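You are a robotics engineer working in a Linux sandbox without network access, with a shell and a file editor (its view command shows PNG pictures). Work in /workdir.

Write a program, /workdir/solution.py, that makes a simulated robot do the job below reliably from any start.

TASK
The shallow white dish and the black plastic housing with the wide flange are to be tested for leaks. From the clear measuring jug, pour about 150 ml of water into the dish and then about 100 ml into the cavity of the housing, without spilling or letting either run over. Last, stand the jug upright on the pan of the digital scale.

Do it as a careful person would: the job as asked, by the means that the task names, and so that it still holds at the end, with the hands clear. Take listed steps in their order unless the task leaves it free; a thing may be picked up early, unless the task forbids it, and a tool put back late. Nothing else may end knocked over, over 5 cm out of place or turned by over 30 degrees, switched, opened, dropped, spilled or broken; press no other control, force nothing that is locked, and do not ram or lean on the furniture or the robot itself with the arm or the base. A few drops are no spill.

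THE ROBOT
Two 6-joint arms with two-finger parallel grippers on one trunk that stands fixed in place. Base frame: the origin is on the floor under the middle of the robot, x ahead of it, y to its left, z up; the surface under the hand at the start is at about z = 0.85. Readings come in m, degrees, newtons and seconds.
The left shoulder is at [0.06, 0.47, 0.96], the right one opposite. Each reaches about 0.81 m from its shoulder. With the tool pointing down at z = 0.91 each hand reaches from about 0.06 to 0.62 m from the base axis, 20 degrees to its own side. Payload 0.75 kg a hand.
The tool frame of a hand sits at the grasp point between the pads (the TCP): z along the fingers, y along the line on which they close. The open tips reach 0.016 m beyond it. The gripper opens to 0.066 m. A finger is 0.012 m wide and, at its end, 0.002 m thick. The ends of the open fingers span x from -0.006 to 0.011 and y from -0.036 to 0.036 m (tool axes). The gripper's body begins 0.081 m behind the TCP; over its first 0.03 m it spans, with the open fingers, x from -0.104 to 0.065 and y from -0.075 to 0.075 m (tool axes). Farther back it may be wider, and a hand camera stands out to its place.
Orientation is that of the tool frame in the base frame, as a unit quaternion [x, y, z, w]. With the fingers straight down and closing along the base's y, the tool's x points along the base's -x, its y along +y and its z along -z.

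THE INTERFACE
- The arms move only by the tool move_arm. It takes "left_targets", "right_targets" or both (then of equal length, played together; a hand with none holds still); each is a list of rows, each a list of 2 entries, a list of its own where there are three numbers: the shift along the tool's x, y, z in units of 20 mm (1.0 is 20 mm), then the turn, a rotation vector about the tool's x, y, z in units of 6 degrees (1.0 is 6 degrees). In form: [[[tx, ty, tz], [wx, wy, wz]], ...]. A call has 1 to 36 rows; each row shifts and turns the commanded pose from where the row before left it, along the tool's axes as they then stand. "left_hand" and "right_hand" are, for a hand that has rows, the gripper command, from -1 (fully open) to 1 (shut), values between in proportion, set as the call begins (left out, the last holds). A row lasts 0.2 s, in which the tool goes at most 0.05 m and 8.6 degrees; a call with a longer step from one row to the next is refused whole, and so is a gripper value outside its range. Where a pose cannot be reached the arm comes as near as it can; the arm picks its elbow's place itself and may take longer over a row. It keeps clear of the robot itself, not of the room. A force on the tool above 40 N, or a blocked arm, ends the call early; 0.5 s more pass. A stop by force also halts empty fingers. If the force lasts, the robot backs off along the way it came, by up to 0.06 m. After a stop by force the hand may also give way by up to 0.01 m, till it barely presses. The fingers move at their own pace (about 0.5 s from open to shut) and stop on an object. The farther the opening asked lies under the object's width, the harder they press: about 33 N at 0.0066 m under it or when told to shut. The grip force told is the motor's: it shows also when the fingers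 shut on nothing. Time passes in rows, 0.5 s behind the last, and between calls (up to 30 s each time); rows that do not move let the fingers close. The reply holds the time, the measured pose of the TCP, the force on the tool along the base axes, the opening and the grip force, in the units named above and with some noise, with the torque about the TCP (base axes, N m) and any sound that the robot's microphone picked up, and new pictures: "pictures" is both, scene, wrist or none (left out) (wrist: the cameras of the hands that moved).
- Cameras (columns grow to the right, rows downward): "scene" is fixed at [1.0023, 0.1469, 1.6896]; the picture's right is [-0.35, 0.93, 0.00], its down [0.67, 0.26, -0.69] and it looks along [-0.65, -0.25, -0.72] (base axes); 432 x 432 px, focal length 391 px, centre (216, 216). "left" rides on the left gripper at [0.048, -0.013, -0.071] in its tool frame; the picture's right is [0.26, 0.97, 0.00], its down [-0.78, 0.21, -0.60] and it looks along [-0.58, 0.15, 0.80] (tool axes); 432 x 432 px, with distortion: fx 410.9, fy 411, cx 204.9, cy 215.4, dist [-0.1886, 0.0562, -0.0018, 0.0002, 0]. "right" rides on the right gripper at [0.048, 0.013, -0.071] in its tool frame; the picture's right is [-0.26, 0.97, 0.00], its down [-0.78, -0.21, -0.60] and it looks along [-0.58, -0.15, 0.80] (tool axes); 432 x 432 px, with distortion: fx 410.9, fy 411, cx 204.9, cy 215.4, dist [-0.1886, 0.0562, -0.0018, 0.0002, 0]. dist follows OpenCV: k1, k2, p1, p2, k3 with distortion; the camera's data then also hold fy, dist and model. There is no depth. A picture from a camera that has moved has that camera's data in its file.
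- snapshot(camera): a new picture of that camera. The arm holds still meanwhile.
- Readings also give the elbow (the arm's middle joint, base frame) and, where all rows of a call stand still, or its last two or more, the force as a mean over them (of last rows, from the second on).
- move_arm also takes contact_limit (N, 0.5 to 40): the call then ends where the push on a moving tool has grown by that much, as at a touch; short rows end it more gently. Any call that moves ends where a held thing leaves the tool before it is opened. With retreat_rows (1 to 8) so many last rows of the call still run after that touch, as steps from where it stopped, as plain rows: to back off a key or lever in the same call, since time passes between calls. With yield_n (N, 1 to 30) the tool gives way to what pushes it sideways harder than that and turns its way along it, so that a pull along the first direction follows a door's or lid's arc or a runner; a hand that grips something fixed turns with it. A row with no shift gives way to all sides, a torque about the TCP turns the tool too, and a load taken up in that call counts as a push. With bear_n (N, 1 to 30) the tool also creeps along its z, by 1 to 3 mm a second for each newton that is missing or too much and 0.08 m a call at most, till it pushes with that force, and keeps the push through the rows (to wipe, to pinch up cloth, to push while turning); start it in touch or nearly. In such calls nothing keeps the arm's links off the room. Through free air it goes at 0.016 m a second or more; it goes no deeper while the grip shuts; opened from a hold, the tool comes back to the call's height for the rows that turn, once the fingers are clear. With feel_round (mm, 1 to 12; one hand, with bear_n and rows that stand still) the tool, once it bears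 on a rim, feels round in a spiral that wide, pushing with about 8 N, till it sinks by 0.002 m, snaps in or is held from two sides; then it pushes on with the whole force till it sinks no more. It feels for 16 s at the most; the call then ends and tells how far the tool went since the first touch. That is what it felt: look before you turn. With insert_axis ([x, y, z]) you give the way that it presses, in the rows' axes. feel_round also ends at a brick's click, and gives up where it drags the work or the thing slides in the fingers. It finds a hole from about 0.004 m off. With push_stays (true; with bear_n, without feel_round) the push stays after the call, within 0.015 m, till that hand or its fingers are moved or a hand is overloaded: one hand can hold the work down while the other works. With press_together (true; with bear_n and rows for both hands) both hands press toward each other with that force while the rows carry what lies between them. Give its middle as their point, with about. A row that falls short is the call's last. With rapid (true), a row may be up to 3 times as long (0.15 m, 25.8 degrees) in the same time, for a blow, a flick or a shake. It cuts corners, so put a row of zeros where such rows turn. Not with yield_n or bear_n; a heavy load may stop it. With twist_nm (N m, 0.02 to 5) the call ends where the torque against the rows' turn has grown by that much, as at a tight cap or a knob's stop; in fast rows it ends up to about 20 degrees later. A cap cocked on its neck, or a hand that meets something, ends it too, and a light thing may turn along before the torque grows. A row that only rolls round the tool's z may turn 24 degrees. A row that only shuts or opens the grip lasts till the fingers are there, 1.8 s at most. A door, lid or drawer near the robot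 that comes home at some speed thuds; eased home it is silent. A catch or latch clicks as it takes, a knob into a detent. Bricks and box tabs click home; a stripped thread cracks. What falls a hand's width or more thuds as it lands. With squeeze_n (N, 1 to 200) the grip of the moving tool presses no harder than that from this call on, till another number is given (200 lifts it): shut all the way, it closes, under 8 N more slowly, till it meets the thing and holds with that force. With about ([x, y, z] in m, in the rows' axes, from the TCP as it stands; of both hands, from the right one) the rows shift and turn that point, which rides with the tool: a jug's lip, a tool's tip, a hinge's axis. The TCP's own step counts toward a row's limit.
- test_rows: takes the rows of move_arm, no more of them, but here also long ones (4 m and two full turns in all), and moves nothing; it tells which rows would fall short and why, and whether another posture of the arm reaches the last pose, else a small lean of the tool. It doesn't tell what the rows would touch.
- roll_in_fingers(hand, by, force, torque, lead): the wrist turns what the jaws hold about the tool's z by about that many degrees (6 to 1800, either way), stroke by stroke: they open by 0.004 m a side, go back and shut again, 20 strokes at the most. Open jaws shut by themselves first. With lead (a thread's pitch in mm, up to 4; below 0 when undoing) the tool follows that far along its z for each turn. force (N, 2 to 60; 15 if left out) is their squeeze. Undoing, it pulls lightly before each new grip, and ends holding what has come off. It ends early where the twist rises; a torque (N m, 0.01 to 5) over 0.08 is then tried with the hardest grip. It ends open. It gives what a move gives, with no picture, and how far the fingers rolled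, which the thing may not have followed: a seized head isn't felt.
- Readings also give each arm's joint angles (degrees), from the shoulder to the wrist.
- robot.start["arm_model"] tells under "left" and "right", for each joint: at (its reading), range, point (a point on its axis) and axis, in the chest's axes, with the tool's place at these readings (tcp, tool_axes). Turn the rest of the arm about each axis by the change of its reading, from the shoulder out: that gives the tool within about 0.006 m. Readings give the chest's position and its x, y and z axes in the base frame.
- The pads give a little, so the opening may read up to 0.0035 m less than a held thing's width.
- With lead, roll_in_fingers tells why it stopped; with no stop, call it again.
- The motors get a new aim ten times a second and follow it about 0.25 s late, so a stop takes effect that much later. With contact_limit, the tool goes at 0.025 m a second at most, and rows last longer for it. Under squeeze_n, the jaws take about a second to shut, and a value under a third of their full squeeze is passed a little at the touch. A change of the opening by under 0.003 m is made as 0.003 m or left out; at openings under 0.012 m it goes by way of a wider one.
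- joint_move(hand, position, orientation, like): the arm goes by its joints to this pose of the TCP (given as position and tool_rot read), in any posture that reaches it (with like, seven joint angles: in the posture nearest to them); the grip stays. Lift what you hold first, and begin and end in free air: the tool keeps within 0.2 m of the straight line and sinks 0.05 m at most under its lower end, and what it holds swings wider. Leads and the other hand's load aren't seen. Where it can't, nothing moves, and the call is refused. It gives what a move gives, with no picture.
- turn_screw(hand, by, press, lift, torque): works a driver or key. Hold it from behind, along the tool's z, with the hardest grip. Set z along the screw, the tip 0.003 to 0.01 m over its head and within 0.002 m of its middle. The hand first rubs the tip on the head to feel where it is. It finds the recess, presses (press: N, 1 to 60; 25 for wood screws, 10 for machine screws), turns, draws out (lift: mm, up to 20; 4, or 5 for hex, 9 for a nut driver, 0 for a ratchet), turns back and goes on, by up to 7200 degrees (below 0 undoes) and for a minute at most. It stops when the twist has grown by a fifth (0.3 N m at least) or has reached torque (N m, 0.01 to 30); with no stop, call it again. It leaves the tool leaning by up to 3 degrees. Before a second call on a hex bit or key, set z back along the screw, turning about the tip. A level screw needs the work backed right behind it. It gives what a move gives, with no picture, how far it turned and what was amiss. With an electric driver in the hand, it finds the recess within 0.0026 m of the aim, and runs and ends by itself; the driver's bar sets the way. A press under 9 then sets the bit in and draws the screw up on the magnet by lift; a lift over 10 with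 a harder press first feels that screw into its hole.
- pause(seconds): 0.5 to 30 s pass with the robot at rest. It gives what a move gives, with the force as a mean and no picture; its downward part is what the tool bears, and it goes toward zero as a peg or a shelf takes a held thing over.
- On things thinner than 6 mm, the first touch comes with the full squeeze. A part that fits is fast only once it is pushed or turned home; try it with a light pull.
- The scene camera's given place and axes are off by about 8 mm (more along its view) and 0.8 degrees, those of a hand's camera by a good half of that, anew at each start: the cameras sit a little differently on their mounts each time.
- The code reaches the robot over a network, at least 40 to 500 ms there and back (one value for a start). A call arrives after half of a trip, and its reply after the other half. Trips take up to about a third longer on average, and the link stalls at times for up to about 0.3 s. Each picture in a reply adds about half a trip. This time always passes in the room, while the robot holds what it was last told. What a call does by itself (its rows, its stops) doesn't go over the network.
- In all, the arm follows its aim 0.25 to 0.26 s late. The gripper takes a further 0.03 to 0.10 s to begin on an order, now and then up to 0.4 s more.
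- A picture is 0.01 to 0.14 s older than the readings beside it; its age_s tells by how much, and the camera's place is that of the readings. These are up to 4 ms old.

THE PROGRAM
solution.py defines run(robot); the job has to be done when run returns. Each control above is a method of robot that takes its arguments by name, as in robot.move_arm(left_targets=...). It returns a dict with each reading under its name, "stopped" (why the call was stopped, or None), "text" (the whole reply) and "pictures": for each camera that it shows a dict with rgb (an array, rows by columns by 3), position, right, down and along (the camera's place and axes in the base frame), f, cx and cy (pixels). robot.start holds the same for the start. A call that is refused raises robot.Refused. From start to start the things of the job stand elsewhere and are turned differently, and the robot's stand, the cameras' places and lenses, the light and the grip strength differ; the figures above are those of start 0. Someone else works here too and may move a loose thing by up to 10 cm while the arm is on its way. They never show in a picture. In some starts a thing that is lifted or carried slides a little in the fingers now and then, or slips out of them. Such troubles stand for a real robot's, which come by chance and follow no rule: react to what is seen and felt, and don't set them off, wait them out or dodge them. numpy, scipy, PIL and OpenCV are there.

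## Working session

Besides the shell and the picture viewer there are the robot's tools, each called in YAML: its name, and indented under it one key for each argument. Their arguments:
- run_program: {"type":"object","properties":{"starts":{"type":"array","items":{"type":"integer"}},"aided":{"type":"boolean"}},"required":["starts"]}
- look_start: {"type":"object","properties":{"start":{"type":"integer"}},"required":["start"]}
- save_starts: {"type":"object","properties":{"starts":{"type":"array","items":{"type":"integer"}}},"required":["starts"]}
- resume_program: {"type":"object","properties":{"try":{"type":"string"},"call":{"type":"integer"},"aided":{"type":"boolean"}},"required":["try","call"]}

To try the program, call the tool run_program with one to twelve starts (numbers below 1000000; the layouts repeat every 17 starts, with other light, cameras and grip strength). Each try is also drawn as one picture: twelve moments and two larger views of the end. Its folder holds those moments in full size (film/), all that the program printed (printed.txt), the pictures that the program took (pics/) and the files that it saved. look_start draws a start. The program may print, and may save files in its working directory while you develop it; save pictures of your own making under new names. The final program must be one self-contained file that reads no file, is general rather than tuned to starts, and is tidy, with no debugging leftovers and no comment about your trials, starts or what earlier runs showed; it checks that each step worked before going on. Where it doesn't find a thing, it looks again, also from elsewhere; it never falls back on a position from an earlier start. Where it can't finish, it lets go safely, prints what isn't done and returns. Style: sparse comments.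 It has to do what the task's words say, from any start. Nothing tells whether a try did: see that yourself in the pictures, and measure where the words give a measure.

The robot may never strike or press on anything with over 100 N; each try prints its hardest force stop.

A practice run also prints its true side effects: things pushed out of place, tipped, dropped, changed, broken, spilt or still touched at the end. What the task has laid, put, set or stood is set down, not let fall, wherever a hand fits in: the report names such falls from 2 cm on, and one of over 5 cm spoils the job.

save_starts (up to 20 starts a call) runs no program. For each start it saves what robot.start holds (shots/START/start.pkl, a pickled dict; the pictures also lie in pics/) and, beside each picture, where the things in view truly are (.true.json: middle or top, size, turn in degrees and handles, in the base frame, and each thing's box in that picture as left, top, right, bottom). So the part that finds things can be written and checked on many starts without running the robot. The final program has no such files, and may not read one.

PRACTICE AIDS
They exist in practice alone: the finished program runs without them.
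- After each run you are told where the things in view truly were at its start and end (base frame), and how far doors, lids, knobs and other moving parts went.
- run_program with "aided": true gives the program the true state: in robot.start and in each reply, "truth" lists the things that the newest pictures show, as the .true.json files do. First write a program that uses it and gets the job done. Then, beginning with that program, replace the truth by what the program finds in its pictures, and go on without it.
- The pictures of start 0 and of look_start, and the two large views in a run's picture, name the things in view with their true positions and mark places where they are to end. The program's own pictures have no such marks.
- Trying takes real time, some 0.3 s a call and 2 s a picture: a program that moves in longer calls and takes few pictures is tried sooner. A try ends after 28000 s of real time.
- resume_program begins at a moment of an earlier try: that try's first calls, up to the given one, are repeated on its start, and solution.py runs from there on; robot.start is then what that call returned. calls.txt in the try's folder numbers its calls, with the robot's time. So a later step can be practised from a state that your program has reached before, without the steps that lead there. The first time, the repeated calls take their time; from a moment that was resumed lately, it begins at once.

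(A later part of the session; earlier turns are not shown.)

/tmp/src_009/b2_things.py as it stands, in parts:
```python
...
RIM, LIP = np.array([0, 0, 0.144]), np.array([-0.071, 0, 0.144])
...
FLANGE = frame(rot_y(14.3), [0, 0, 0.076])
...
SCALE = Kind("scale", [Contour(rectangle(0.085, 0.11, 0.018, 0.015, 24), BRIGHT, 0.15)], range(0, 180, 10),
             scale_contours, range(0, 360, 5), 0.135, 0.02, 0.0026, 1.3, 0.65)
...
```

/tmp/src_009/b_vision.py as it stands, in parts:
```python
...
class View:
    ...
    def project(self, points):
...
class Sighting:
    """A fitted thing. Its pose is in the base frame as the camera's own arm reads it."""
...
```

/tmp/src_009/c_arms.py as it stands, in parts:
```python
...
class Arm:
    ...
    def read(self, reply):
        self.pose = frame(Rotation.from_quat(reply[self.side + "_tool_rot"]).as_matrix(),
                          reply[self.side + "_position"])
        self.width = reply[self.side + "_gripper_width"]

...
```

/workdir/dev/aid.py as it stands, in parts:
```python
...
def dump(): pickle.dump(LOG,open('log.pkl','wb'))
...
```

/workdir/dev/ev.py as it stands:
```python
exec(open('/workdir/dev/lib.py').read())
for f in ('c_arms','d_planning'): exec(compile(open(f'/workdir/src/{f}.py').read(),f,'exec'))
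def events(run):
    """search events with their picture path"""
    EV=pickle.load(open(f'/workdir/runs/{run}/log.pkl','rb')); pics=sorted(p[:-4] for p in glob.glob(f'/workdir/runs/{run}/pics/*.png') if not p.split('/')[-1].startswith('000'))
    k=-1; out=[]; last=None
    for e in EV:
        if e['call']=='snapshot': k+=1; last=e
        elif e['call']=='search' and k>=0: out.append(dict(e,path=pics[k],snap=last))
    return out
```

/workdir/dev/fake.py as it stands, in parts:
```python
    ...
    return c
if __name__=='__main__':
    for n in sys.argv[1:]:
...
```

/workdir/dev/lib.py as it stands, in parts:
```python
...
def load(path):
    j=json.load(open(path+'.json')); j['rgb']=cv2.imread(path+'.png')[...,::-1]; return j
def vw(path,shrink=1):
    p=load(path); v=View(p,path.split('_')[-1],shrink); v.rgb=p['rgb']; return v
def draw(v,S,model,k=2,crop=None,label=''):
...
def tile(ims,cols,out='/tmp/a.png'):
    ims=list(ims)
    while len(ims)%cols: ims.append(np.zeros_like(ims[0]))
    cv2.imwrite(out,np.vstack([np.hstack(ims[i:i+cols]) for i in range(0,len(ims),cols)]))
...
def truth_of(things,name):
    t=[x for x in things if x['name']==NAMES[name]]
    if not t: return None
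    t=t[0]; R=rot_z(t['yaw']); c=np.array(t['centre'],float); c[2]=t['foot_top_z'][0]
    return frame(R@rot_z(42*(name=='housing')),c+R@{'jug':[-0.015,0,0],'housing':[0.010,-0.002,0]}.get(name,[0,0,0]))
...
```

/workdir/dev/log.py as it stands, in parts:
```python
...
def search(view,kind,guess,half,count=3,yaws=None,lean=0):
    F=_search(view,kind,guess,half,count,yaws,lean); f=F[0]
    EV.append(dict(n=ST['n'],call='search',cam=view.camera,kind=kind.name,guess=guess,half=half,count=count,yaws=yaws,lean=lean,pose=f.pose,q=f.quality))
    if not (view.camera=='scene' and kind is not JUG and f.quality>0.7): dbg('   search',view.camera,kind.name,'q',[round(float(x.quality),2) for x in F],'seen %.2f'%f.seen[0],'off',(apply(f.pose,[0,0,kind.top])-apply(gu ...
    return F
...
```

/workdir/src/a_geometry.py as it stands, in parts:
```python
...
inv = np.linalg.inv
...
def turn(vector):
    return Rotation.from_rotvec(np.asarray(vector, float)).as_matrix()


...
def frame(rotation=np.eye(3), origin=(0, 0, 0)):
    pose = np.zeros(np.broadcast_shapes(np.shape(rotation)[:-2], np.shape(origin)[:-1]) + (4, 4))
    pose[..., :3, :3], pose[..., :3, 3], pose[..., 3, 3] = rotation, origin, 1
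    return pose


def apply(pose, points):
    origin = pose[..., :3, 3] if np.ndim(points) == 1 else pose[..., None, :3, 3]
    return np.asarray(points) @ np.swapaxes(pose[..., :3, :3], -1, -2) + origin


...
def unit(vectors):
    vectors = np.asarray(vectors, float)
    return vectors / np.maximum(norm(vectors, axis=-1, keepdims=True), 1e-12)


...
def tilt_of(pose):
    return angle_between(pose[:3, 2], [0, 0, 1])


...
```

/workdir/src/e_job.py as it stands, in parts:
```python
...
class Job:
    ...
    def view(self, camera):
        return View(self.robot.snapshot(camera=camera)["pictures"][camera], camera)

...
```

```bash
cd /workdir; cat runs/010_start14/dbg.txt | grep -v 'down ' | cut -c1-210
```

```text
  0   0.0    search scene jug q [0.67, 0.26, 0.18] seen 1.00 off [-113.4 -329.    -7.9] rot [  0.1   0.2 -71.1]
  0   0.0 survey [('jug', array([4.1, 0.2])), ('scale', array([4. , 0.1])), ('dish', array([2.9, 2.9])), ('housing', array([2. , 0.6]))]
  2   6.3    search right jug q [0.89, 0.89, 0.55] seen 1.00 off [-0.7  1.4 -2.7] rot [ 1.7 -1.3 -0.3]
  2   6.3    water V 320.1 slope [0. 0.] sup [89.  0. 68.  0.]
  2   6.3 sight_jug (True, array([1.3, 2.3]), 'z 847.8')
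  3   6.3    search scene jug q [0.59, 0.35] seen 1.00 off [ 1.5 -2.3 -2.5] rot [0.1 0.1 0.3]
  3   6.3 scene_drift [ 4.6 -1.1  0. ]
  5  10.7    search scene jug q [0.48, 0.17] seen 1.00 off [-5.3 -5.5 -8.1] rot [-0.   0.1  1.1]
  5  10.7 scene_drift None
  6  10.7    search right jug q [0.45] seen 0.38 off [-0.3 -5.9 -4.3] rot [-0.2 -0.5  0. ]
  9  18.5 pick ('right', 57, 35) read tilt 2.5 w 0.0081 | true tilt 4 rot [ -1.5   0.8 -11.3] liperr [20.3  9.   2.8] footerr [2.5 7.3 2.7] scale [-0.6  1.2] dish [-1.7  4. ] housing [-2.6  1.7]
 16  29.7 lower foot -0.3 read tilt 0.5 w 0.0081 | true tilt 1 rot [  0.5   1.  -11.5] liperr [ 1.  16.8  2.9] footerr [-5.   5.1  1.5]
 22  39.4 WEIGHED 0
 26  51.8    search left jug q [0.82, 0.82, 0.38, 0.26] seen 1.00 off [ 26.8 -15.2  -9.8] rot [-0.8  0.2 -8.9]
 26  51.8    water V 343.4 slope [-2.4  0.5] sup [ 81. 100.  52. 100.]
 28  54.9    search left jug q [0.81, 0.81, 0.81, 0.38] seen 1.00 off [ 27.6 -17.6 -17.5] rot [-1.   1.2 -8.4]
 28  54.9    water V 341.8 slope [-2.8  0.4] sup [ 81.  85.  76. 100.]
 30  59.1    search left jug q [0.49, 0.48, 0.47, 0.38] seen 1.00 off [ 16.  -17.2   3. ] rot [ 0.8 -1.7 -8.9]
 30  59.1    water V 329.4 slope [-1.8 -0.9] sup [ 48.  96.  52. 100.]
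 30  59.1 measure V=341.8 read tilt 2.3 w 0.0081 | true tilt 2 rot [-1.4  0.9 -2.5] liperr [ 2.2 -7.9  7.1] footerr [ 2.4 -0.9  6. ] grip [ 0.  0. -0.] [-0.5 -2.5 -8.8]
 38  72.1    search scene scale q [0.61, 0.61, 0.31] seen 1.00 off [-7.1  0.7 -3.6] rot [-0.1 -0.   0.7]
 38  72.1 check_places [-1.7  4. ] read tilt 48.3 w 0.0081 | true tilt 49 rot [ 7.1  0.3 -0.8] liperr [ 8.7 -0.1  8.4] footerr [ -3.6 -11.8   8.8]
 41  83.7   TOP read tilt 60.8 w 0.0081 | true tilt 61 rot [-2.8  0.4 -1.1] liperr [  0.1 -10.5   9.1] footerr [ 6.7 -5.4  8.1] mouth ahead/left [23.3 18.4] lipz 113 q [ 13.1  49.9  54.5  87.2  99.8 -87. ]
 42  86.1 pour course 310 onset 53.7 tilt 61.0
 46  94.0    search left jug q [0.82, 0.82, 0.82, 0.67] seen 1.00 off [ 0.6 -2.5 -0.6] rot [-0.1 -0.   0.5]
 46  94.0    water V 293.8 slope [ 0.1 -1.3] sup [ 83. 100.  55. 100.]
 48  97.2    search left jug q [0.78, 0.54, 0.47, 0.46] seen 1.00 off [ 0.5 -2.5  0. ] rot [-0.2 -0.1  0.3]
 48  97.2    water V 294.9 slope [-1.2 -0.9] sup [ 77.  92.  96. 100.]
 50 101.3    search left jug q [0.61, 0.61, 0.57, 0.55] seen 1.00 off [ 0.9 -5.7 -1. ] rot [ 0.4 -0.3 -3.9]
 50 101.3    water V 291.0 slope [ 0.1 -1.4] sup [ 59. 100.  66. 100.]
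 50 101.3 measure V=293.8 read tilt 0.8 w 0.0079 | true tilt 1 rot [ 0.4  0.5 -1.1] liperr [ 1.  -4.4  6.5] footerr [ 2.1 -3.6  5.8] grip [-1.7 -1.8  0.2] [-0.7 -2.7 -9.8]
 52 107.5    search scene scale q [0.46, 0.46, 0.41] seen 1.00 off [-0.3  0.3  0.9] rot [0.  0.3 0.9]
 52 107.5 check_places [-1.7  4. ] read tilt 55.5 w 0.0079 | true tilt 55 rot [-1.5  0.5 -0.2] liperr [ 4.1 -7.2  8. ] footerr [ 7.3 -4.8  6.6]
 56 119.0   TOP read tilt 65.5 w 0.0079 | true tilt 65 rot [-1.7  0.6 -0.7] liperr [ 3.4 -9.7  8.4] footerr [ 7.5 -6.3  6.9] mouth ahead/left [23.8 15.8] lipz 111 q [ 12.6  52.4  52.3  91.3 102.5 -86.6]
 57 121.3 pour course 310 onset 61.0 tilt 66.0
 61 129.3    search left jug q [0.78, 0.69, 0.65, 0.49] seen 1.00 off [-0.2  0.2 -0. ] rot [-0.3  0.2  1.7]
 61 129.3    water V 209.3 slope [-0.3 -0.4] sup [ 79. 100.  72. 100.]
 63 132.7    search left jug q [0.81, 0.81, 0.81, 0.53] seen 1.00 off [-0.5  0.3  1.3] rot [-0.7  0.1  1.7]
 63 132.7    water V 213.7 slope [-0.4 -0. ] sup [ 79.  93.  66. 100.]
 65 136.9    search left jug q [0.67, 0.66, 0.66, 0.49] seen 1.00 off [ 0.2 -2.8  0.4] rot [-0.2 -0.2 -3.3]
 65 136.9    water V 202.4 slope [ 1.5 -1.6] sup [ 65. 100.  76. 100.]
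 65 136.9 measure V=209.3 read tilt 0.3 w 0.0078 | true tilt 1 rot [ 0.4  0.6 -0.5] liperr [ 0.5 -3.6  7.4] footerr [ 2.1 -3.2  6.6] grip [-2.4 -1.2 -0.3] [ -1.3  -2.7 -10.1]
 67 143.1    search scene scale q [0.45, 0.45, 0.41] seen 1.00 off [2.2 0.2 2.8] rot [  -0.6    0.1 -179.3]
 67 143.1 check_places [-1.7  4. ] read tilt 60.8 w 0.0078 | true tilt 61 rot [-6.6  0.5  0.2] liperr [ -0.6 -11.6   7.9] footerr [12.3 -1.7  6.6]
 71 152.7   TOP read tilt 65.4 w 0.0078 | true tilt 65 rot [-3.   0.6  1. ] liperr [ 4.3 -8.8  7.6] footerr [ 9.2 -4.8  6.1] mouth ahead/left [22.8 17.8] lipz 118 q [ 12.4  51.5  52.8  91.3 103.3 -87. ]
 72 154.3 pour course 310 onset 66.0 tilt 67.0
 76 162.4    search left jug q [0.83, 0.7, 0.69, 0.58] seen 1.00 off [ 0.7  0.5 -0.3] rot [-0.3  0.3  2.5]
 76 162.4    water V 203.7 slope [-0.2 -1.4] sup [ 80. 100.  79. 100.]
 78 165.6    search left jug q [0.8, 0.8, 0.8, 0.55] seen 1.00 off [0.4 0.8 1.1] rot [-0.8  0.2  2.2]
 78 165.6    water V 208.5 slope [-0.4 -0.4] sup [ 79.  89.  76. 100.]
 80 169.6    search left jug q [0.64, 0.63, 0.6, 0.55] seen 1.00 off [ 0.4 -0.2  1.1] rot [-0.3  0.   0.4]
 80 169.6    water V 198.6 slope [ 1.6 -2. ] sup [ 61. 100.  79.  92.]
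 80 169.6 measure V=203.7 read tilt 0.5 w 0.0077 | true tilt 0 rot [-0.5  0.6 -1.7] liperr [ 2.  -5.8  7.5] footerr [ 2.  -2.1  6.7] grip [-0.8 -1.5 -0.5] [-1.7 -2.5 -8.8]
 82 175.5    search scene scale q [0.43, 0.43, 0.38] seen 1.00 off [1.5 0.1 2.6] rot [0.  0.3 0.6]
 82 175.5 check_places [-1.7  4. ] read tilt 61.7 w 0.0077 | true tilt 62 rot [ 0.2  0.1 -0.4] liperr [ 4.9 -5.8  7.6] footerr [ 4.8 -5.9  7.4]
 86 185.0   TOP read tilt 66.2 w 0.0077 | true tilt 66 rot [-3.4  0.5 -0.2] liperr [  1.7 -10.    8.5] footerr [ 8.6 -4.5  7.4] mouth ahead/left [22.6 20. ] lipz 120 q [ 12.4  51.3  53.   92.  102.9 -85.4]
 87 186.7 pour course 310 onset 66.9 tilt 67.5
 91 194.7    search left jug q [0.83, 0.68, 0.61, 0.57] seen 1.00 off [-0.  -0.3 -0.9] rot [-0.2  0.1  1.5]
 91 194.7    water V 180.8 slope [-2.7 -0.7] sup [ 78. 100.  76.  83.]
 93 197.9    search left jug q [0.81, 0.81, 0.81, 0.53] seen 1.00 off [-0.2 -0.1 -0.3] rot [-0.5  0.1  1.4]
 93 197.9    water V 192.8 slope [-0.1 -0.2] sup [ 79.  96.  69. 100.]
 95 202.0    search left jug q [0.67, 0.56, 0.56, 0.4] seen 1.00 off [-0.6 -1.5 -0.4] rot [-0.1 -0.1  0.5]
 95 202.0    water V 182.0 slope [ 1.9 -1.7] sup [66. 96. 86. 96.]
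 95 202.0 measure V=182.0 read tilt 0.4 w 0.0075 | true tilt 1 rot [ 0.3  0.5 -2.1] liperr [ 0.9 -5.6  7.1] footerr [ 1.4 -3.5  6.5] grip [-0.7 -2.2  0.2] [-2.  -2.5 -7.9]
111 226.4 lower foot -3.9 read tilt 1.0 w 0.0078 | true tilt 2 rot [-1.1  0.2 -3.1] liperr [ 2.8 -7.   5.2] footerr [ 1.3 -0.8  5.1]
117 236.4 WEIGHED 1
125 248.7 lower foot -4.9 read tilt 0.5 w 0.0075 | true tilt 1 rot [-0.7  0.4 -3.4] liperr [ 1.  -7.5  5.4] footerr [ 2.4 -1.6  4.9]
127 253.6 release [-2.4  2.8]
130 266.1    search left jug q [0.69, 0.69, 0.69] seen 0.69 off [  4.3 -21.2 -15.2] rot [ 1.9  3.  -1.2]
130 266.1    water V 175.9 slope [-0. -0.] sup [ 83.  62. 100.  12.]
130 266.1 sight_jug (True, array([ -2.9, -15.3]), 'z 820.3')
131 266.1    search scene jug q [0.78, 0.78] seen 1.00 off [-1.6 12.9 -4. ] rot [-0.2  0.2 -1.7]
131 266.1 scene_drift [ 4.9 12.5  0. ]
134 272.1    search scene jug q [0.71, 0.2] seen 1.00 off [-1.6 13.  -4.1] rot [-0.1  0.2 -1.4]
134 272.1 scene_drift [ 5.  12.6  0. ]
138 280.5 pick ('left', 35, 0) read tilt 0.7 w 0.0038 | true tilt 2 rot [ -0.9  -1.  -10.5] liperr [ 4.9 -7.3 17. ] footerr [ 4.3  8.2 18.6] scale [ -1.  -12.5] dish [-2.1 -9.7] housing [ -3.  -12.1]
143 294.7    search right jug q [0.75, 0.55, 0.42, 0.36] seen 1.00 off [ 5.6 11.1 15.3] rot [  4.4   1.1 -11.5]
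143 294.7    water V 180.9 slope [ 1.6 -8.6] sup [ 78. 100.  83.  95.]
145 298.0    search right jug q [0.66, 0.66, 0.63, 0.57] seen 1.00 off [ 6.3 13.2 10.4] rot [ 4.4  1.5 -8.2]
145 298.0    water V 180.4 slope [-1.8 -5.3] sup [63. 89. 76. 62.]
147 302.3    search right jug q [0.65, 0.46, 0.41, 0.39] seen 1.00 off [ 2.7 14.6 22.7] rot [ 4.9  0.8 -9.8]
147 302.3    water V 181.2 slope [ 0.1 -7.5] sup [ 65. 100.  69.  96.]
147 302.3 measure V=180.9 read tilt 7.1 w 0.0038 | true tilt 6 rot [-2.3  3.6  0.3] liperr [11.6 14.3 29. ] footerr [ 9.8  4.1 24.3] grip [-0.  0. -0.] [  6.7  -0.4 -10.5]
149 308.8 check_places [ -3.  -12.1] read tilt 56.2 w 0.0038 | true tilt 51 rot [-0.   5.1  0.5] liperr [-11.8   1.5  16.6] footerr [-14.4   1.2   2.5]
152 317.0    search right housing q [0.95, 0.95] seen 1.00 off [-8.5 16.9 13.9] rot [ -2.4   0.8 -26. ]
152 317.0    search right jug q [0.3, 0.2, 0.19, 0.18] seen 1.00 off [-10.5   7.9   3.3] rot [-3.7  4.  -0.2]
154 321.2    search right housing q [0.97, 0.97] seen 1.00 off [-2.6 25.1 18.7] rot [ -7.9   0.6 -51.3]
154 321.2    search right jug q [0.64, 0.63, 0.58, 0.09] seen 1.00 off [-7.2  2.7  0.1] rot [-3.5  2.6  1.4]
157 333.9    search right housing q [0.9, 0.89] seen 1.00 off [ 6.5 12.2  5.3] rot [  1.    0.8 -22.4]
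157 333.9    search right jug q [0.39, 0.33, 0.25, 0.25] seen 1.00 off [-11.2   4.5   1.3] rot [-3.5  4.8 -5.4]
157 333.9 lip_error [-7.4  0.7 -0. ] truth(+housing err) read tilt 56.6 w 0.0038 | true tilt 52 rot [ 5.   5.1 -0. ] liperr [-9.4 -3.7 12.4] footerr [-16.6   7.3  -1.4]
162 349.0   TOP read tilt 67.3 w 0.0038 | true tilt 63 rot [1.  4.6 1. ] liperr [-10.4   2.6  14. ] footerr [-11.5   6.3   1. ] mouth ahead/left [13.5 -8.4] lipz 142 q [-48.4  -4.3 114.2  72.7  53.8 -55.9]
163 351.3 pour course 200 onset 61.6 tilt 68.0
166 362.5    search right jug q [0.46, 0.43, 0.38, 0.38] seen 1.00 off [-0.3 39.  13.7] rot [-11.8   9.1  14.3]
166 362.5    water V 666.7 slope [ -8.8 -13.4] sup [42. 15. 32. 59.]
168 365.8    search right jug q [0.59, 0.58, 0.38, 0.28] seen 1.00 off [-1.8  1.7 -4.7] rot [ 0.3 -1.   0.9]
168 365.8    water V 177.7 slope [-1.3 -1.2] sup [60. 69. 62. 96.]
170 370.0    search right jug q [0.7, 0.51, 0.38, 0.3] seen 1.00 off [-0.9  2.1 -6.9] rot [ 0.3 -1.2  0.1]
170 370.0    water V 182.5 slope [-1.7  2.3] sup [68. 96. 72. 96.]
170 370.0 measure V=180.1 read tilt 1.9 w 0.0038 | true tilt 1 rot [0.5 2.6 0.6] liperr [13.1 11.8 25.7] footerr [ 8.2  7.  22.3] grip [-1.7 -2.2  4.7] [  6.8  -1.6 -10.6]
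172 376.4    search scene housing q [0.63, 0.63, 0.56] seen 1.00 off [16.7 -4.8 15. ] rot [  0.1   0.2 -11.3]
172 376.4 check_places [ -3.  -12.1] read tilt 61.7 w 0.0038 | true tilt 56 rot [0.8 5.9 0.3] liperr [-16.6  -2.3  17.6] footerr [-18.9  -0.    1.2]
175 384.4    search right housing q [0.95, 0.94] seen 1.00 off [-7.7 18.4 13.9] rot [ -6.8   1.3 -42.8]
175 384.4    search right jug q [0.21, 0.2, 0.17, 0.1] seen 1.00 off [14.2 -1.7  9.6] rot [ -6.8   5.8 -11.2]
177 388.1    search right housing q [0.93, 0.93] seen 1.00 off [-2.  22.7 19.8] rot [ -2.   -0.6 -28.1]
177 388.1    search right jug q [0.61, 0.61, 0.6, 0.35] seen 1.00 off [-11.8  -0.1   3.6] rot [-1.7  2.8  0.6]
180 400.3    search right housing q [0.83, 0.83] seen 1.00 off [ 8.  12.7  6.4] rot [ -3.3   2.3 -38.5]
180 400.3    search right jug q [0.45, 0.35, 0.33, 0.26] seen 1.00 off [-16.9   3.5   6.8] rot [-2.7  6.2  2.9]
180 400.3 lip_error [-17.9  -1.3   7.4] truth(+housing err) read tilt 63.0 w 0.0038 | true tilt 57 rot [-0.   6.2  0.7] liperr [-17.8   0.   18.6] footerr [-19.2   0.5   1.3]
184 415.2   TOP read tilt 74.3 w 0.0038 | true tilt 69 rot [-0.9  5.6  0.4] liperr [-18.6   2.1  14.2] footerr [-16.    1.   -1.2] mouth ahead/left [15.  -9.5] lipz 133 q [-51.   -3.6 118.   82.5  55.6 -66.3]
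185 417.4 pour course 200 onset 68.0 tilt 74.4
188 428.6    search right jug q [0.71, 0.55, 0.35, 0.33] seen 1.00 off [-0.5 -0.4  2.9] rot [-0.3  0.4  0.6]
188 428.6    water V 139.4 slope [0.1 0.9] sup [ 68.  81.  62. 100.]
190 432.1    search right jug q [0.5, 0.47, 0.38, 0.32] seen 1.00 off [-2.6 14.7 -5. ] rot [ 1.  -0.3 16.2]
190 432.1    water V 44.3 slope [-0.8  3.2] sup [33. 40. 63. 88.]
192 436.3    search right jug q [0.76, 0.53, 0.35, 0.32] seen 1.00 off [ 1.9  1.1 -2.1] rot [0.3 0.  0.2]
192 436.3    water V 138.9 slope [-0.3  2.7] sup [ 77. 100.  72. 100.]
192 436.3 measure V=139.2 read tilt 0.5 w 0.0036 | true tilt 2 rot [-0.2  2.9  0.4] liperr [12.6 13.2 25.3] footerr [ 9.2  6.6 21.8] grip [-1.7 -2.3  4.6] [  6.9  -1.3 -10.2]
194 442.6 check_places [ -3.  -12.1] read tilt 68.4 w 0.0036 | true tilt 63 rot [ 0.5  5.7 -0.1] liperr [-17.9   0.1  14.4] footerr [-17.9   1.5  -1.5]
197 450.7    search right housing q [0.84, 0.84] seen 1.00 off [-8.9 14.9 19.6] rot [ 8.6 -0.9 18.1]
197 450.7    search right jug q [0.17, 0.16, 0.15, 0.08] seen 1.00 off [ 5.8 18.9 -3. ] rot [14.8 -5.6 10.6]
199 454.4    search right housing q [0.84, 0.69] seen 1.00 off [ 4.6 17.5 16. ] rot [ -2.4   0.5 -37.9]
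199 454.4    search right jug q [0.48, 0.44, 0.4, 0.39] seen 1.00 off [-15.4   4.1   0.8] rot [-0.9  6.1  6.6]
202 466.2    search right housing q [0.87, 0.87] seen 1.00 off [ 6.6 10.5 -0.7] rot [-10.9   1.9 -58.2]
202 466.2    search right jug q [0.3, 0.29, 0.24, 0.21] seen 1.00 off [-15.4 -18.9   7.5] rot [-3.   5.5 -1.3]
202 466.2 lip_error [-16.7  -3.6   0.8] truth(+housing err) read tilt 69.0 w 0.0038 | true tilt 63 rot [ 0.5  6.  -0.7] liperr [-18.2   1.5  10.8] footerr [-17.8   2.2  -6. ]
207 479.5   TOP read tilt 78.0 w 0.0036 | true tilt 73 rot [-0.3  5.2  0.1] liperr [-18.4   2.8  11.9] footerr [-15.3   2.9  -2.5] mouth ahead/left [16.8 -7. ] lipz 135 q [-52.4  -4.2 119.7  87.2  58.1 -69.4]
208 481.6 pour course 200 onset 74.1 tilt 78.0
212 494.6    search right jug q [0.7, 0.55, 0.43, 0.34] seen 1.00 off [ 0.1 -0.1  2.3] rot [-0.1  0.3  0.4]
212 494.6    water V 90.7 slope [0.8 0. ] sup [ 70.  88.  62. 100.]
214 498.0    search right jug q [0.51, 0.46, 0.35, 0.28] seen 1.00 off [ -6.2  32.8 -13.3] rot [-1.4 -2.  -6.6]
214 498.0    water V 59.7 slope [-14.   -3.4] sup [44. 24. 79. 22.]
216 502.3    search right jug q [0.77, 0.54, 0.5, 0.33] seen 1.00 off [0.4 2.4 0.9] rot [ 0.1  0.2 -0.4]
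216 502.3    water V 91.1 slope [1.  2.3] sup [ 73. 100.  66. 100.]
216 502.3 measure V=90.9 read tilt 0.6 w 0.0036 | true tilt 3 rot [-0.1  2.7  0.4] liperr [12.3 12.7 26.7] footerr [ 8.9  6.7 23.6] grip [-2.4 -2.9  3.1] [  7.   -1.1 -10.2]
218 508.8 check_places [ -3.  -12.1] read tilt 71.7 w 0.0036 | true tilt 67 rot [ 2.8  5.3 -0.1] liperr [-14.9  -2.   11.6] footerr [-16.2   5.1  -3. ]
221 516.5    search right housing q [0.66, 0.66] seen 1.00 off [ 15.6  71.1 -24.4] rot [-6.3 -9.5 -6.4]
221 516.5    search right jug q [0.23, 0.23, 0.17, 0.11] seen 1.00 off [-35.  -23.7  32.6] rot [-15.9  -2.3   6.8]
223 520.1    search right housing q [0.84, 0.83] seen 1.00 off [ 3.9 16.  15.9] rot [ -0.4   0.3 -29.2]
223 520.1    search right jug q [0.52, 0.52, 0.46, 0.43] seen 1.00 off [-13.4   3.7  -2.1] rot [-0.6  5.4  5.2]
226 530.9    search right housing q [0.87, 0.86] seen 1.00 off [ 1.4  5.9 -2.3] rot [ 1.2  0.3 -9. ]
226 530.9    search right jug q [0.29, 0.26, 0.25, 0.21] seen 1.00 off [25.4  4.8 24.3] rot [-3.6 -5.  -5.7]
226 530.9 lip_error [-15.3  -3.4  -1. ] truth(+housing err) read tilt 72.8 w 0.0036 | true tilt 68 rot [ 3.3  5.4 -0.9] liperr [-15.6  -1.5   6.9] footerr [-16.8   6.   -7.9]
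229 540.0   TOP read tilt 78.2 w 0.0036 | true tilt 74 rot [1.4 4.7 0.1] liperr [-14.8   0.9  10.2] footerr [-13.6   5.4  -2.5] mouth ahead/left [16.  -6.8] lipz 128 q [-52.9  -3.8 120.7  88.   58.7 -69.8]
230 541.7 pour course 200 onset 77.7 tilt 78.5
234 553.0    search right jug q [0.81, 0.54, 0.4, 0.38] seen 1.00 off [ 0.2 -1.2  0.2] rot [-0.2  0.4  0.2]
234 553.0    water V 83.2 slope [ 0.8 -0.5] sup [ 79.  85.  59. 100.]
236 556.5    search right jug q [0.56, 0.56, 0.36, 0.23] seen 1.00 off [-3.5 18.1 -9.9] rot [ 1.  -1.   1.1]
236 556.5    water V 56.8 slope [-3.7 -7.6] sup [47. 87. 83. 34.]
238 560.8    search right jug q [0.75, 0.52, 0.42, 0.4] seen 1.00 off [ 1.3 -0.1 -4.1] rot [ 0.4  0.1 -0.6]
238 560.8    water V 96.5 slope [2.4 0.9] sup [75. 96. 59. 97.]
238 560.8 measure V=89.8 read tilt 0.3 w 0.0036 | true tilt 3 rot [-0.4  3.   1.3] liperr [14.1 12.2 26. ] footerr [ 9.9  5.7 22.5] grip [-2.4 -2.   5.2] [  7.1  -0.9 -10.6]
240 567.1 check_places [ -3.  -12.1] read tilt 72.2 w 0.0036 | true tilt 67 rot [0.4 5.1 0.7] liperr [-17.1   0.1  12.3] footerr [-16.4   2.2  -1.8]
243 575.1    search right housing q [0.83, 0.83] seen 1.00 off [-8.  21.1 19. ] rot [ -5.3   0.8 -37.2]
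243 575.1    search right jug q [0.29, 0.26, 0.21, 0.16] seen 1.00 off [-7.3  8.6 -5.5] rot [ 0.4 -0.9 -2.1]
245 578.6    search right housing q [0.84, 0.83] seen 1.00 off [ 3.6 17.6 15.8] rot [ -3.2   0.1 -39. ]
245 578.6    search right jug q [0.49, 0.39, 0.39, 0.27] seen 1.00 off [-15.8   2.4   0.1] rot [-1.5  4.8  2. ]
248 589.3    search right housing q [0.86, 0.85] seen 1.00 off [ 1.3  3.1 -2.9] rot [ 8.4 -0.9 19.5]
248 589.3    search right jug q [0.3, 0.26, 0.26, 0.23] seen 1.00 off [-16.5   7.5   4.6] rot [1.2 0.1 1.8]
248 589.3 lip_error [-17.9  -0.7   0.1] truth(+housing err) read tilt 73.4 w 0.0036 | true tilt 68 rot [ 0.1  5.2 -0.3] liperr [-18.4   1.3   8.7] footerr [-16.7   1.9  -5.8]
252 599.6   TOP read tilt 78.8 w 0.0036 | true tilt 74 rot [0.7 4.8 0.1] liperr [-17.6   2.3  10.7] footerr [-15.5   4.9  -2.3] mouth ahead/left [ 14.9 -11.2] lipz 135 q [-53.7  -3.7 119.8  88.4  59.8 -70.9]
253 601.3 pour course 200 onset 78.3 tilt 78.9
257 613.0    search right jug q [0.75, 0.59, 0.41, 0.34] seen 1.00 off [-0.3 -1.   2.9] rot [-0.2  0.4  0.6]
257 613.0    water V 75.7 slope [0.3 0.3] sup [ 72.  88.  66. 100.]
259 616.5    search right jug q [0.49, 0.38, 0.34, 0.3] seen 1.00 off [-1.2  3.9  0.7] rot [0.3 0.1 0.8]
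259 616.5    water V 75.5 slope [ 1.5 -1.2] sup [47. 73. 72. 92.]
261 620.9    search right jug q [0.8, 0.54, 0.49, 0.34] seen 1.00 off [0.7 1.3 1.1] rot [ 0.   0.3 -0.2]
261 620.9    water V 76.4 slope [0.7 1.8] sup [ 76. 100.  62. 100.]
261 620.9 measure V=75.7 read tilt 0.5 w 0.0036 | true tilt 3 rot [-0.3  2.8  0.2] liperr [12.2 12.9 27.1] footerr [ 9.1  6.5 23.8] grip [-2.2 -2.3  3.5] [  7.1  -0.5 -10.4]
278 645.8 lower foot -21.5 read tilt 0.5 w 0.0036 | true tilt 3 rot [-1.   2.4  0.2] liperr [11.7 10.4 25.1] footerr [ 9.5  4.4 22.3]
280 649.9 release [-9.7 -3.6]
283 657.3    search right jug q [1.0, 0.84, 0.64] seen 1.00 off [12.6  6.6 -1.3] rot [-1.1 -1.4  0.2]
283 657.3    water V 87.9 slope [-0. -0.] sup [100.  88.  34.  96.]
283 657.3 sight_jug (True, array([1. , 2.6]), 'z 830.9')
284 657.3    search scene jug q [0.68, 0.68] seen 1.00 off [-3.7 -4.6 -3.7] rot [-0.  -0.1 -8.3]
284 657.3 scene_drift [ 2.2 -5.   0. ]
286 661.9    search scene jug q [0.41, 0.28] seen 1.00 off [-3.3 -4.9 -3.2] rot [-0. -0. -4.]
286 661.9 scene_drift None
287 661.9    search right jug q [0.53] seen 0.33 off [-0.8  1.6 -3.2] rot [-0.1 -0.5  0. ]
291 670.7 pick ('right', -35, 0) read tilt 0.9 w 0.0035 | true tilt 2 rot [0.2 1.2 4.2] liperr [ 5.7 -6.9  7.4] footerr [-0.9 -5.8  5.9] scale [1.8 5.1] dish [0.7 7.8] housing [-0.1  5.5]
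293 674.0 check_places [1.8 5.1] read tilt 1.0 w 0.0035 | true tilt 2 rot [-0.2  1.1  4.4] liperr [ 4.9 -4.9  8.3] footerr [-0.8 -4.1  7. ]
299 682.5 lower foot -4.0 read tilt 0.2 w 0.0034 | true tilt 2 rot [-1.3  1.2  3.9] liperr [ 3.2 -3.2  7.9] footerr [ 0.1 -4.7  6.4]
301 686.1 release [3.3 2.3]
303 690.1    search scene jug q [0.77, 0.76] seen 1.00 off [-3.3 -2.5 -4.9] rot [-0.1 -0.1  5.8]
303 690.1 scene_drift [ 3.5 -2.   0. ]
303 690.1 on_pan True
```

```bash
cd /workdir; cat > dev/lcd.py <<'E'
exec(open('/workdir/dev/ev.py').read())
def marks(run):
    EV=pickle.load(open(f'/workdir/runs/{run}/log.pkl','rb')); pics=sorted(p[:-4] for p in glob.glob(f'/workdir/runs/{run}/pics/*.png') if not p.split('/')[-1].startswith('000'))
    k=-1; out=[]
    for e in EV:
        if e['call']=='snapshot': k+=1; last=e
        elif e['call']=='mark': out.append(dict(e,path=pics[k],snap=last))
    return out
if __name__=='__main__':
  ims=[]
  for run in sys.argv[1:]:
    for m in marks(run):
        if m['tag'].startswith('lcd'):
            v=vw(m['path']); S=m['scale']; fit=search(v,SCALE,frame(origin=S[:3,3]),(0.04,0.04,0))[0]
            P=fit.pose if fit.quality>0.5 else S
            q=np.array([[-.07,-.06,.018],[.07,-.06,.018],[.07,-.115,.018],[-.07,-.115,.018]])
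            uv=v.project(apply(inv(v.pose)@P,q)).astype(np.float32)
            H=cv2.getPerspectiveTransform(uv,np.float32([[0,0],[420,0],[420,165],[0,165]]))
            im=cv2.warpPerspective(v.rgb[...,::-1].copy(),H,(420,165),flags=cv2.INTER_CUBIC)
            cv2.putText(im,run+' '+m['tag'],(4,16),0,0.55,(0,0,255),1,cv2.LINE_AA); ims.append(im)
  tile(ims,3)
E
python dev/lcd.py 010_start1 010_start14
```

```text
(no output)
```

View /tmp/a.png

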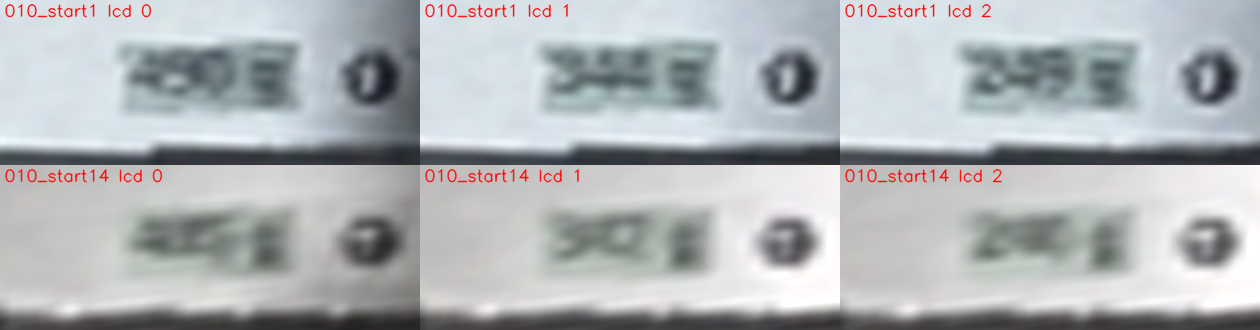

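View /workdir/runs/010_start14/film.png

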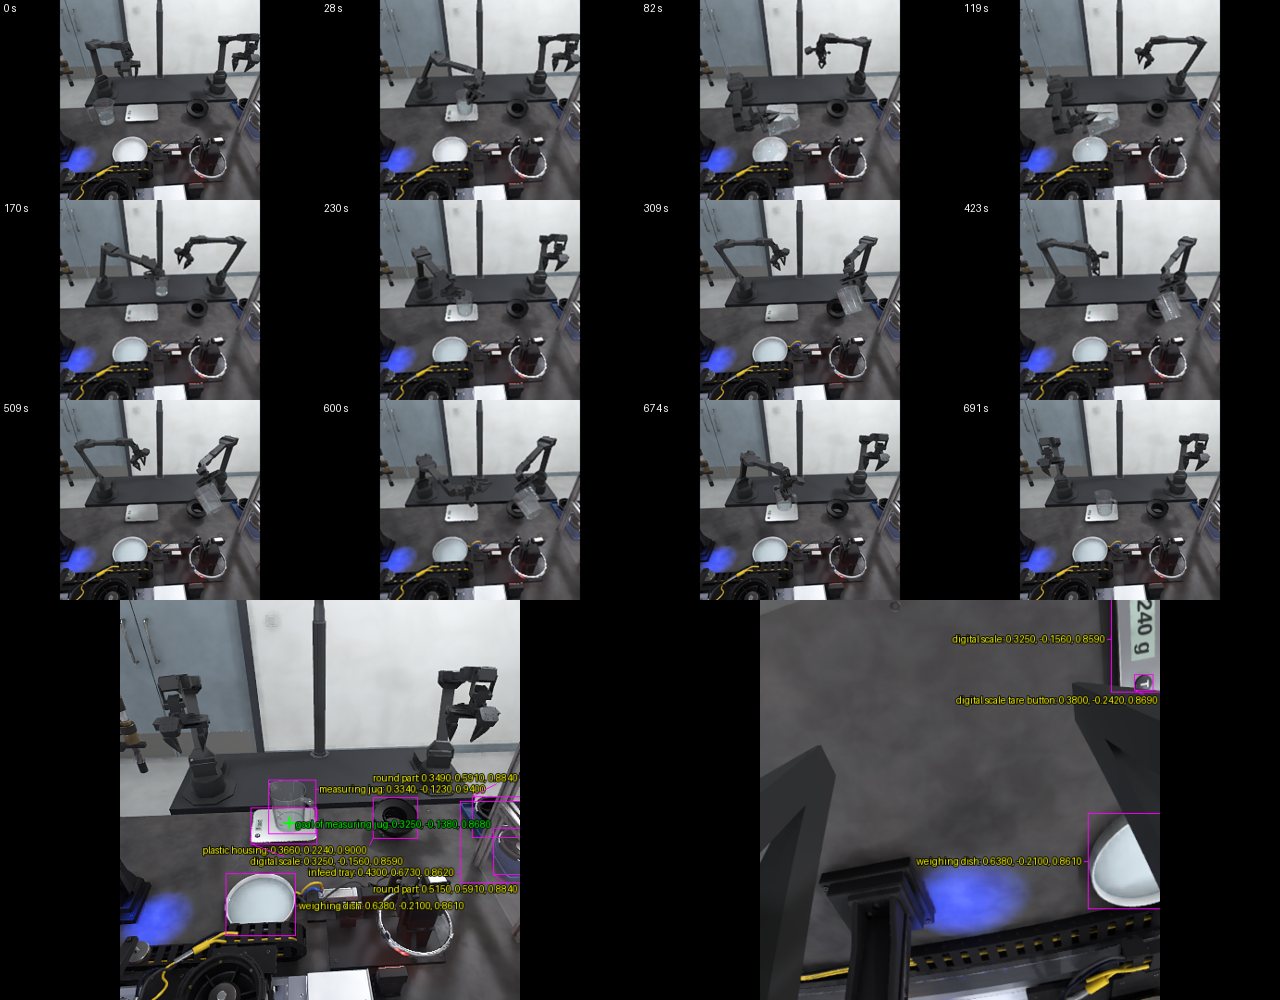

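```bash
cd /workdir; ls runs/010_start14 runs/010_start14/film | head -50; python - <<'E'
import pickle
EV=pickle.load(open('runs/010_start14/log.pkl','rb'))
T=[e for e in EV if e.get('truth')][-1]['truth']
T=T['things'] if isinstance(T,dict) else T
for t in T: print(t)
E
```

```text
runs/010_start14:
calls.txt
dbg.txt
film
film.png
log.pkl
pics
printed.txt
solution.py

runs/010_start14/film:
00_0s.png
01_28s.png
02_82s.png
03_119s.png
04_170s.png
05_230s.png
06_309s.png
07_423s.png
08_509s.png
09_600s.png
10_674s.png
11_691s.png
{'name': 'measuring jug', 'centre': [0.334, -0.123, 0.94], 'size': [0.173, 0.12, 0.145], 'yaw': 54.0, 'tilt': 0, 'foot_top_z': [0.868, 1.013], 'handles': [[0.381, -0.057, 0.948]]}
{'name': 'weighing dish', 'centre': [0.638, -0.21, 0.861], 'size': [0.188, 0.183, 0.022], 'yaw': 119.0, 'tilt': 0, 'foot_top_z': [0.85, 0.872]}
{'name': 'plastic housing', 'centre': [0.366, 0.224, 0.9], 'size': [0.161, 0.144, 0.1], 'yaw': -58.0, 'tilt': 0, 'foot_top_z': [0.85, 0.95]}
{'name': 'digital scale pan', 'top': [0.325, -0.138, 0.868], 'size': [0.146, 0.14], 'yaw': 0.0}
{'name': 'round part', 'centre': [0.349, 0.591, 0.884], 'size': [0.157, 0.15, 0.06], 'yaw': -150.0, 'tilt': 0, 'foot_top_z': [0.854, 0.914]}
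{'name': 'digital scale', 'centre': [0.325, -0.156, 0.859], 'size': [0.17, 0.22, 0.018], 'yaw': 0.0, 'tilt': 0, 'foot_top_z': [0.85, 0.868]}
{'name': 'round part', 'centre': [0.515, 0.591, 0.884], 'size': [0.157, 0.15, 0.06], 'yaw': -160.0, 'tilt': 0, 'foot_top_z': [0.854, 0.914]}
{'name': 'infeed tray', 'centre': [0.43, 0.673, 0.862], 'size': [0.35, 0.35, 0.024], 'yaw': -90.0, 'tilt': 0, 'foot_top_z': [0.85, 0.874]}
```

```bash
cd /workdir; cat > dev/lipv.py <<'E'
exec(open('/workdir/dev/ev.py').read())
ims=[]
for run in sys.argv[2:]:
    ev=events(run)
    for a,b in zip(ev,ev[1:]):
        if a['kind']=='housing' and a['cam']!='scene' and b['kind']=='jug' and b['n']==a['n']:
            v=vw(b['path']); S=Sighting(v,b['pose'],np.zeros(0),np.ones(1),np.ones(1))
            ims.append(draw(v,S,rim_contours,1,label='%s n%d q%.2f'%(run[4:],b['n'],b['q'])))
s=eval('np.s_[%s]'%sys.argv[1]); print(len(ims)); tile(ims[s],3)
E
python dev/lipv.py 0:9 010_start14
```

```text
15
```

View /tmp/a.png

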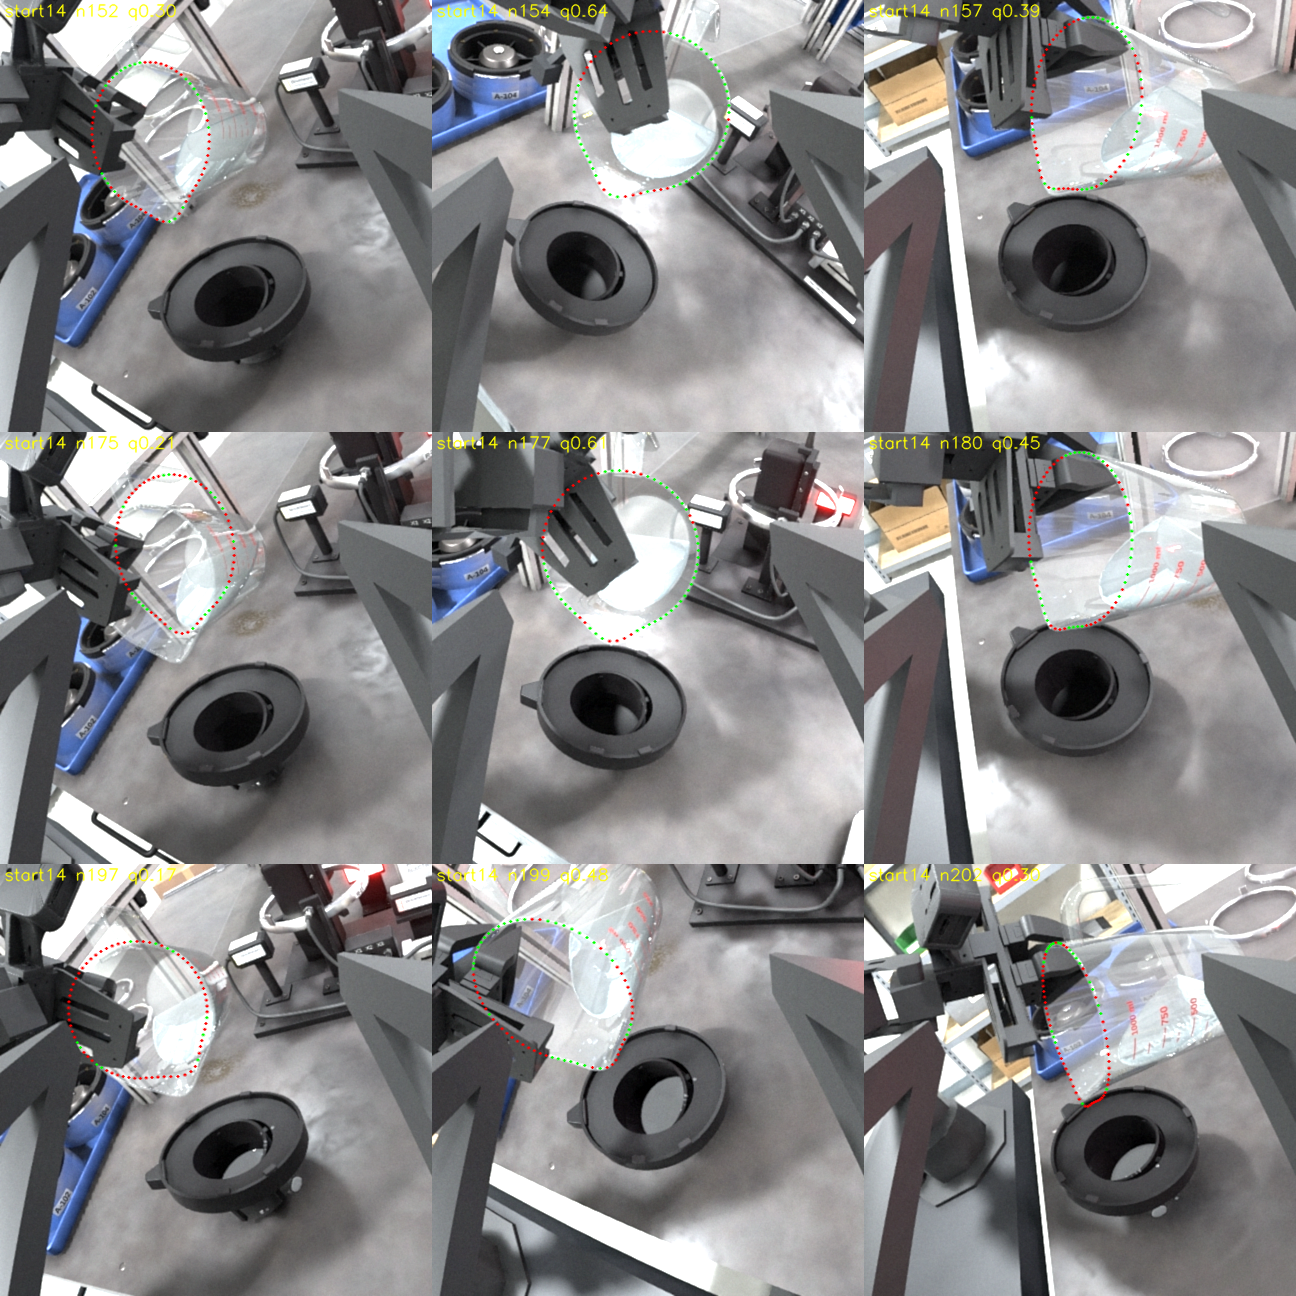

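```bash
cd /workdir; cat > dev/joint.py <<'E'
exec(open('/workdir/dev/ev.py').read())
from scipy.optimize import least_squares
def things(T): return T['things'] if isinstance(T,dict) else T
def tj(T,J,tcp,g):
    t=[x for x in things(T) if x['name']=='measuring jug']
    if not t: return None
    t=t[0]; c=np.array(t['centre']); h=np.array(t['handles'][0])
    def pose(x): return frame(turn(x[:3])@J[:3,:3],J[:3,3]+x[3:])
    def res(x):
        P=pose(x); return np.r_[(apply(P,[0.015,0,0.072])-c)/0.0004,(apply(P,[0.095,0,0.080])-h)/0.0004,(tilt_of(P)-t['tilt'])/0.4,x[:3]/0.04,(apply(P,g)-tcp)/0.012]
    return pose(least_squares(res,np.zeros(6)).x)
def joint_set(runs):
    out=[]
    for run in runs:
        ev=events(run); H=None
        for a,b in zip(ev,ev[1:]):
            s=a['snap']
            if s['truth'] and truth_of(things(s['truth']),'housing') is not None: H=truth_of(things(s['truth']),'housing')
            if a['kind']=='housing' and a['cam']!='scene' and b['kind']=='jug' and b['n']==a['n'] and s['hold']:
                h=s['hold'][0]; tool=frame(Rotation.from_quat(s['read'][h+'_tool_rot']).as_matrix(),s['read'][h+'_position']); J=tool@inv(s['grip'])
                T=tj(s['truth'],J,tool[:3,3],s['grip'][:3,3]) if s['truth'] else None
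                if T is None: continue
                known=frame(origin=a['guess'][:3,3])
                out.append(dict(run=run,n=a['n'],path=a['path'],known=known,jug=J,housing=a['pose'],hq=a['q'],old=b['pose'],oq=b['q'],true=apply(T,LIP)-apply(J,LIP)+np.r_[(known[:3,3]-H[:3,3])[:2],0],T=T,tool=tool))
    return out
def skew_of(d,view):
    mouth=apply(d['known'],FLANGE[:3,3]); eye,seen=view.pose[:3,3],apply(d['housing'],FLANGE[:3,3]); ray=unit(mouth-eye)
    return frame(turn(np.cross(ray,unit(seen-eye))),seen)@frame(origin=-mouth),ray
if __name__=='__main__':
    np.set_printoptions(precision=0)
    D=joint_set(['008_start12','008_start5','009_start12','009_start5','010_start1','010_start14']); pickle.dump(D,open('/tmp/joint.pkl','wb'))
    for d in D:
        v=vw(d['path']); sk,ray=skew_of(d,v); e=apply(inv(sk)@d['old'],LIP)-apply(d['jug'],LIP)
        print(d['run'],d['n'],'hq %.2f q %.2f'%(d['hq'],d['oq']),'front %.2f'%(-ray@d['jug'][:3,2]),'true',1000*d['true'],'miss',1000*(e-d['true']),'along %.0f'%(1000*(e-d['true'])@ray))
E
python dev/joint.py
```

```text
Traceback (most recent call last):
  File "/workdir/dev/joint.py", line 31, in <module>
    D=joint_set(['008_start12','008_start5','009_start12','009_start5','010_start1','010_start14']); pickle.dump(D,open('/tmp/joint.pkl','wb'))
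  File "/workdir/dev/joint.py", line 20, in joint_set
    h=s['hold'][0]; tool=frame(Rotation.from_quat(s['read'][h+'_tool_rot']).as_matrix(),s['read'][h+'_position']); J=tool@inv(s['grip'])
                                                  ~~~~~~~~~^^^^^^^^^^^^^^^
KeyError: 'left_tool_rot'
```

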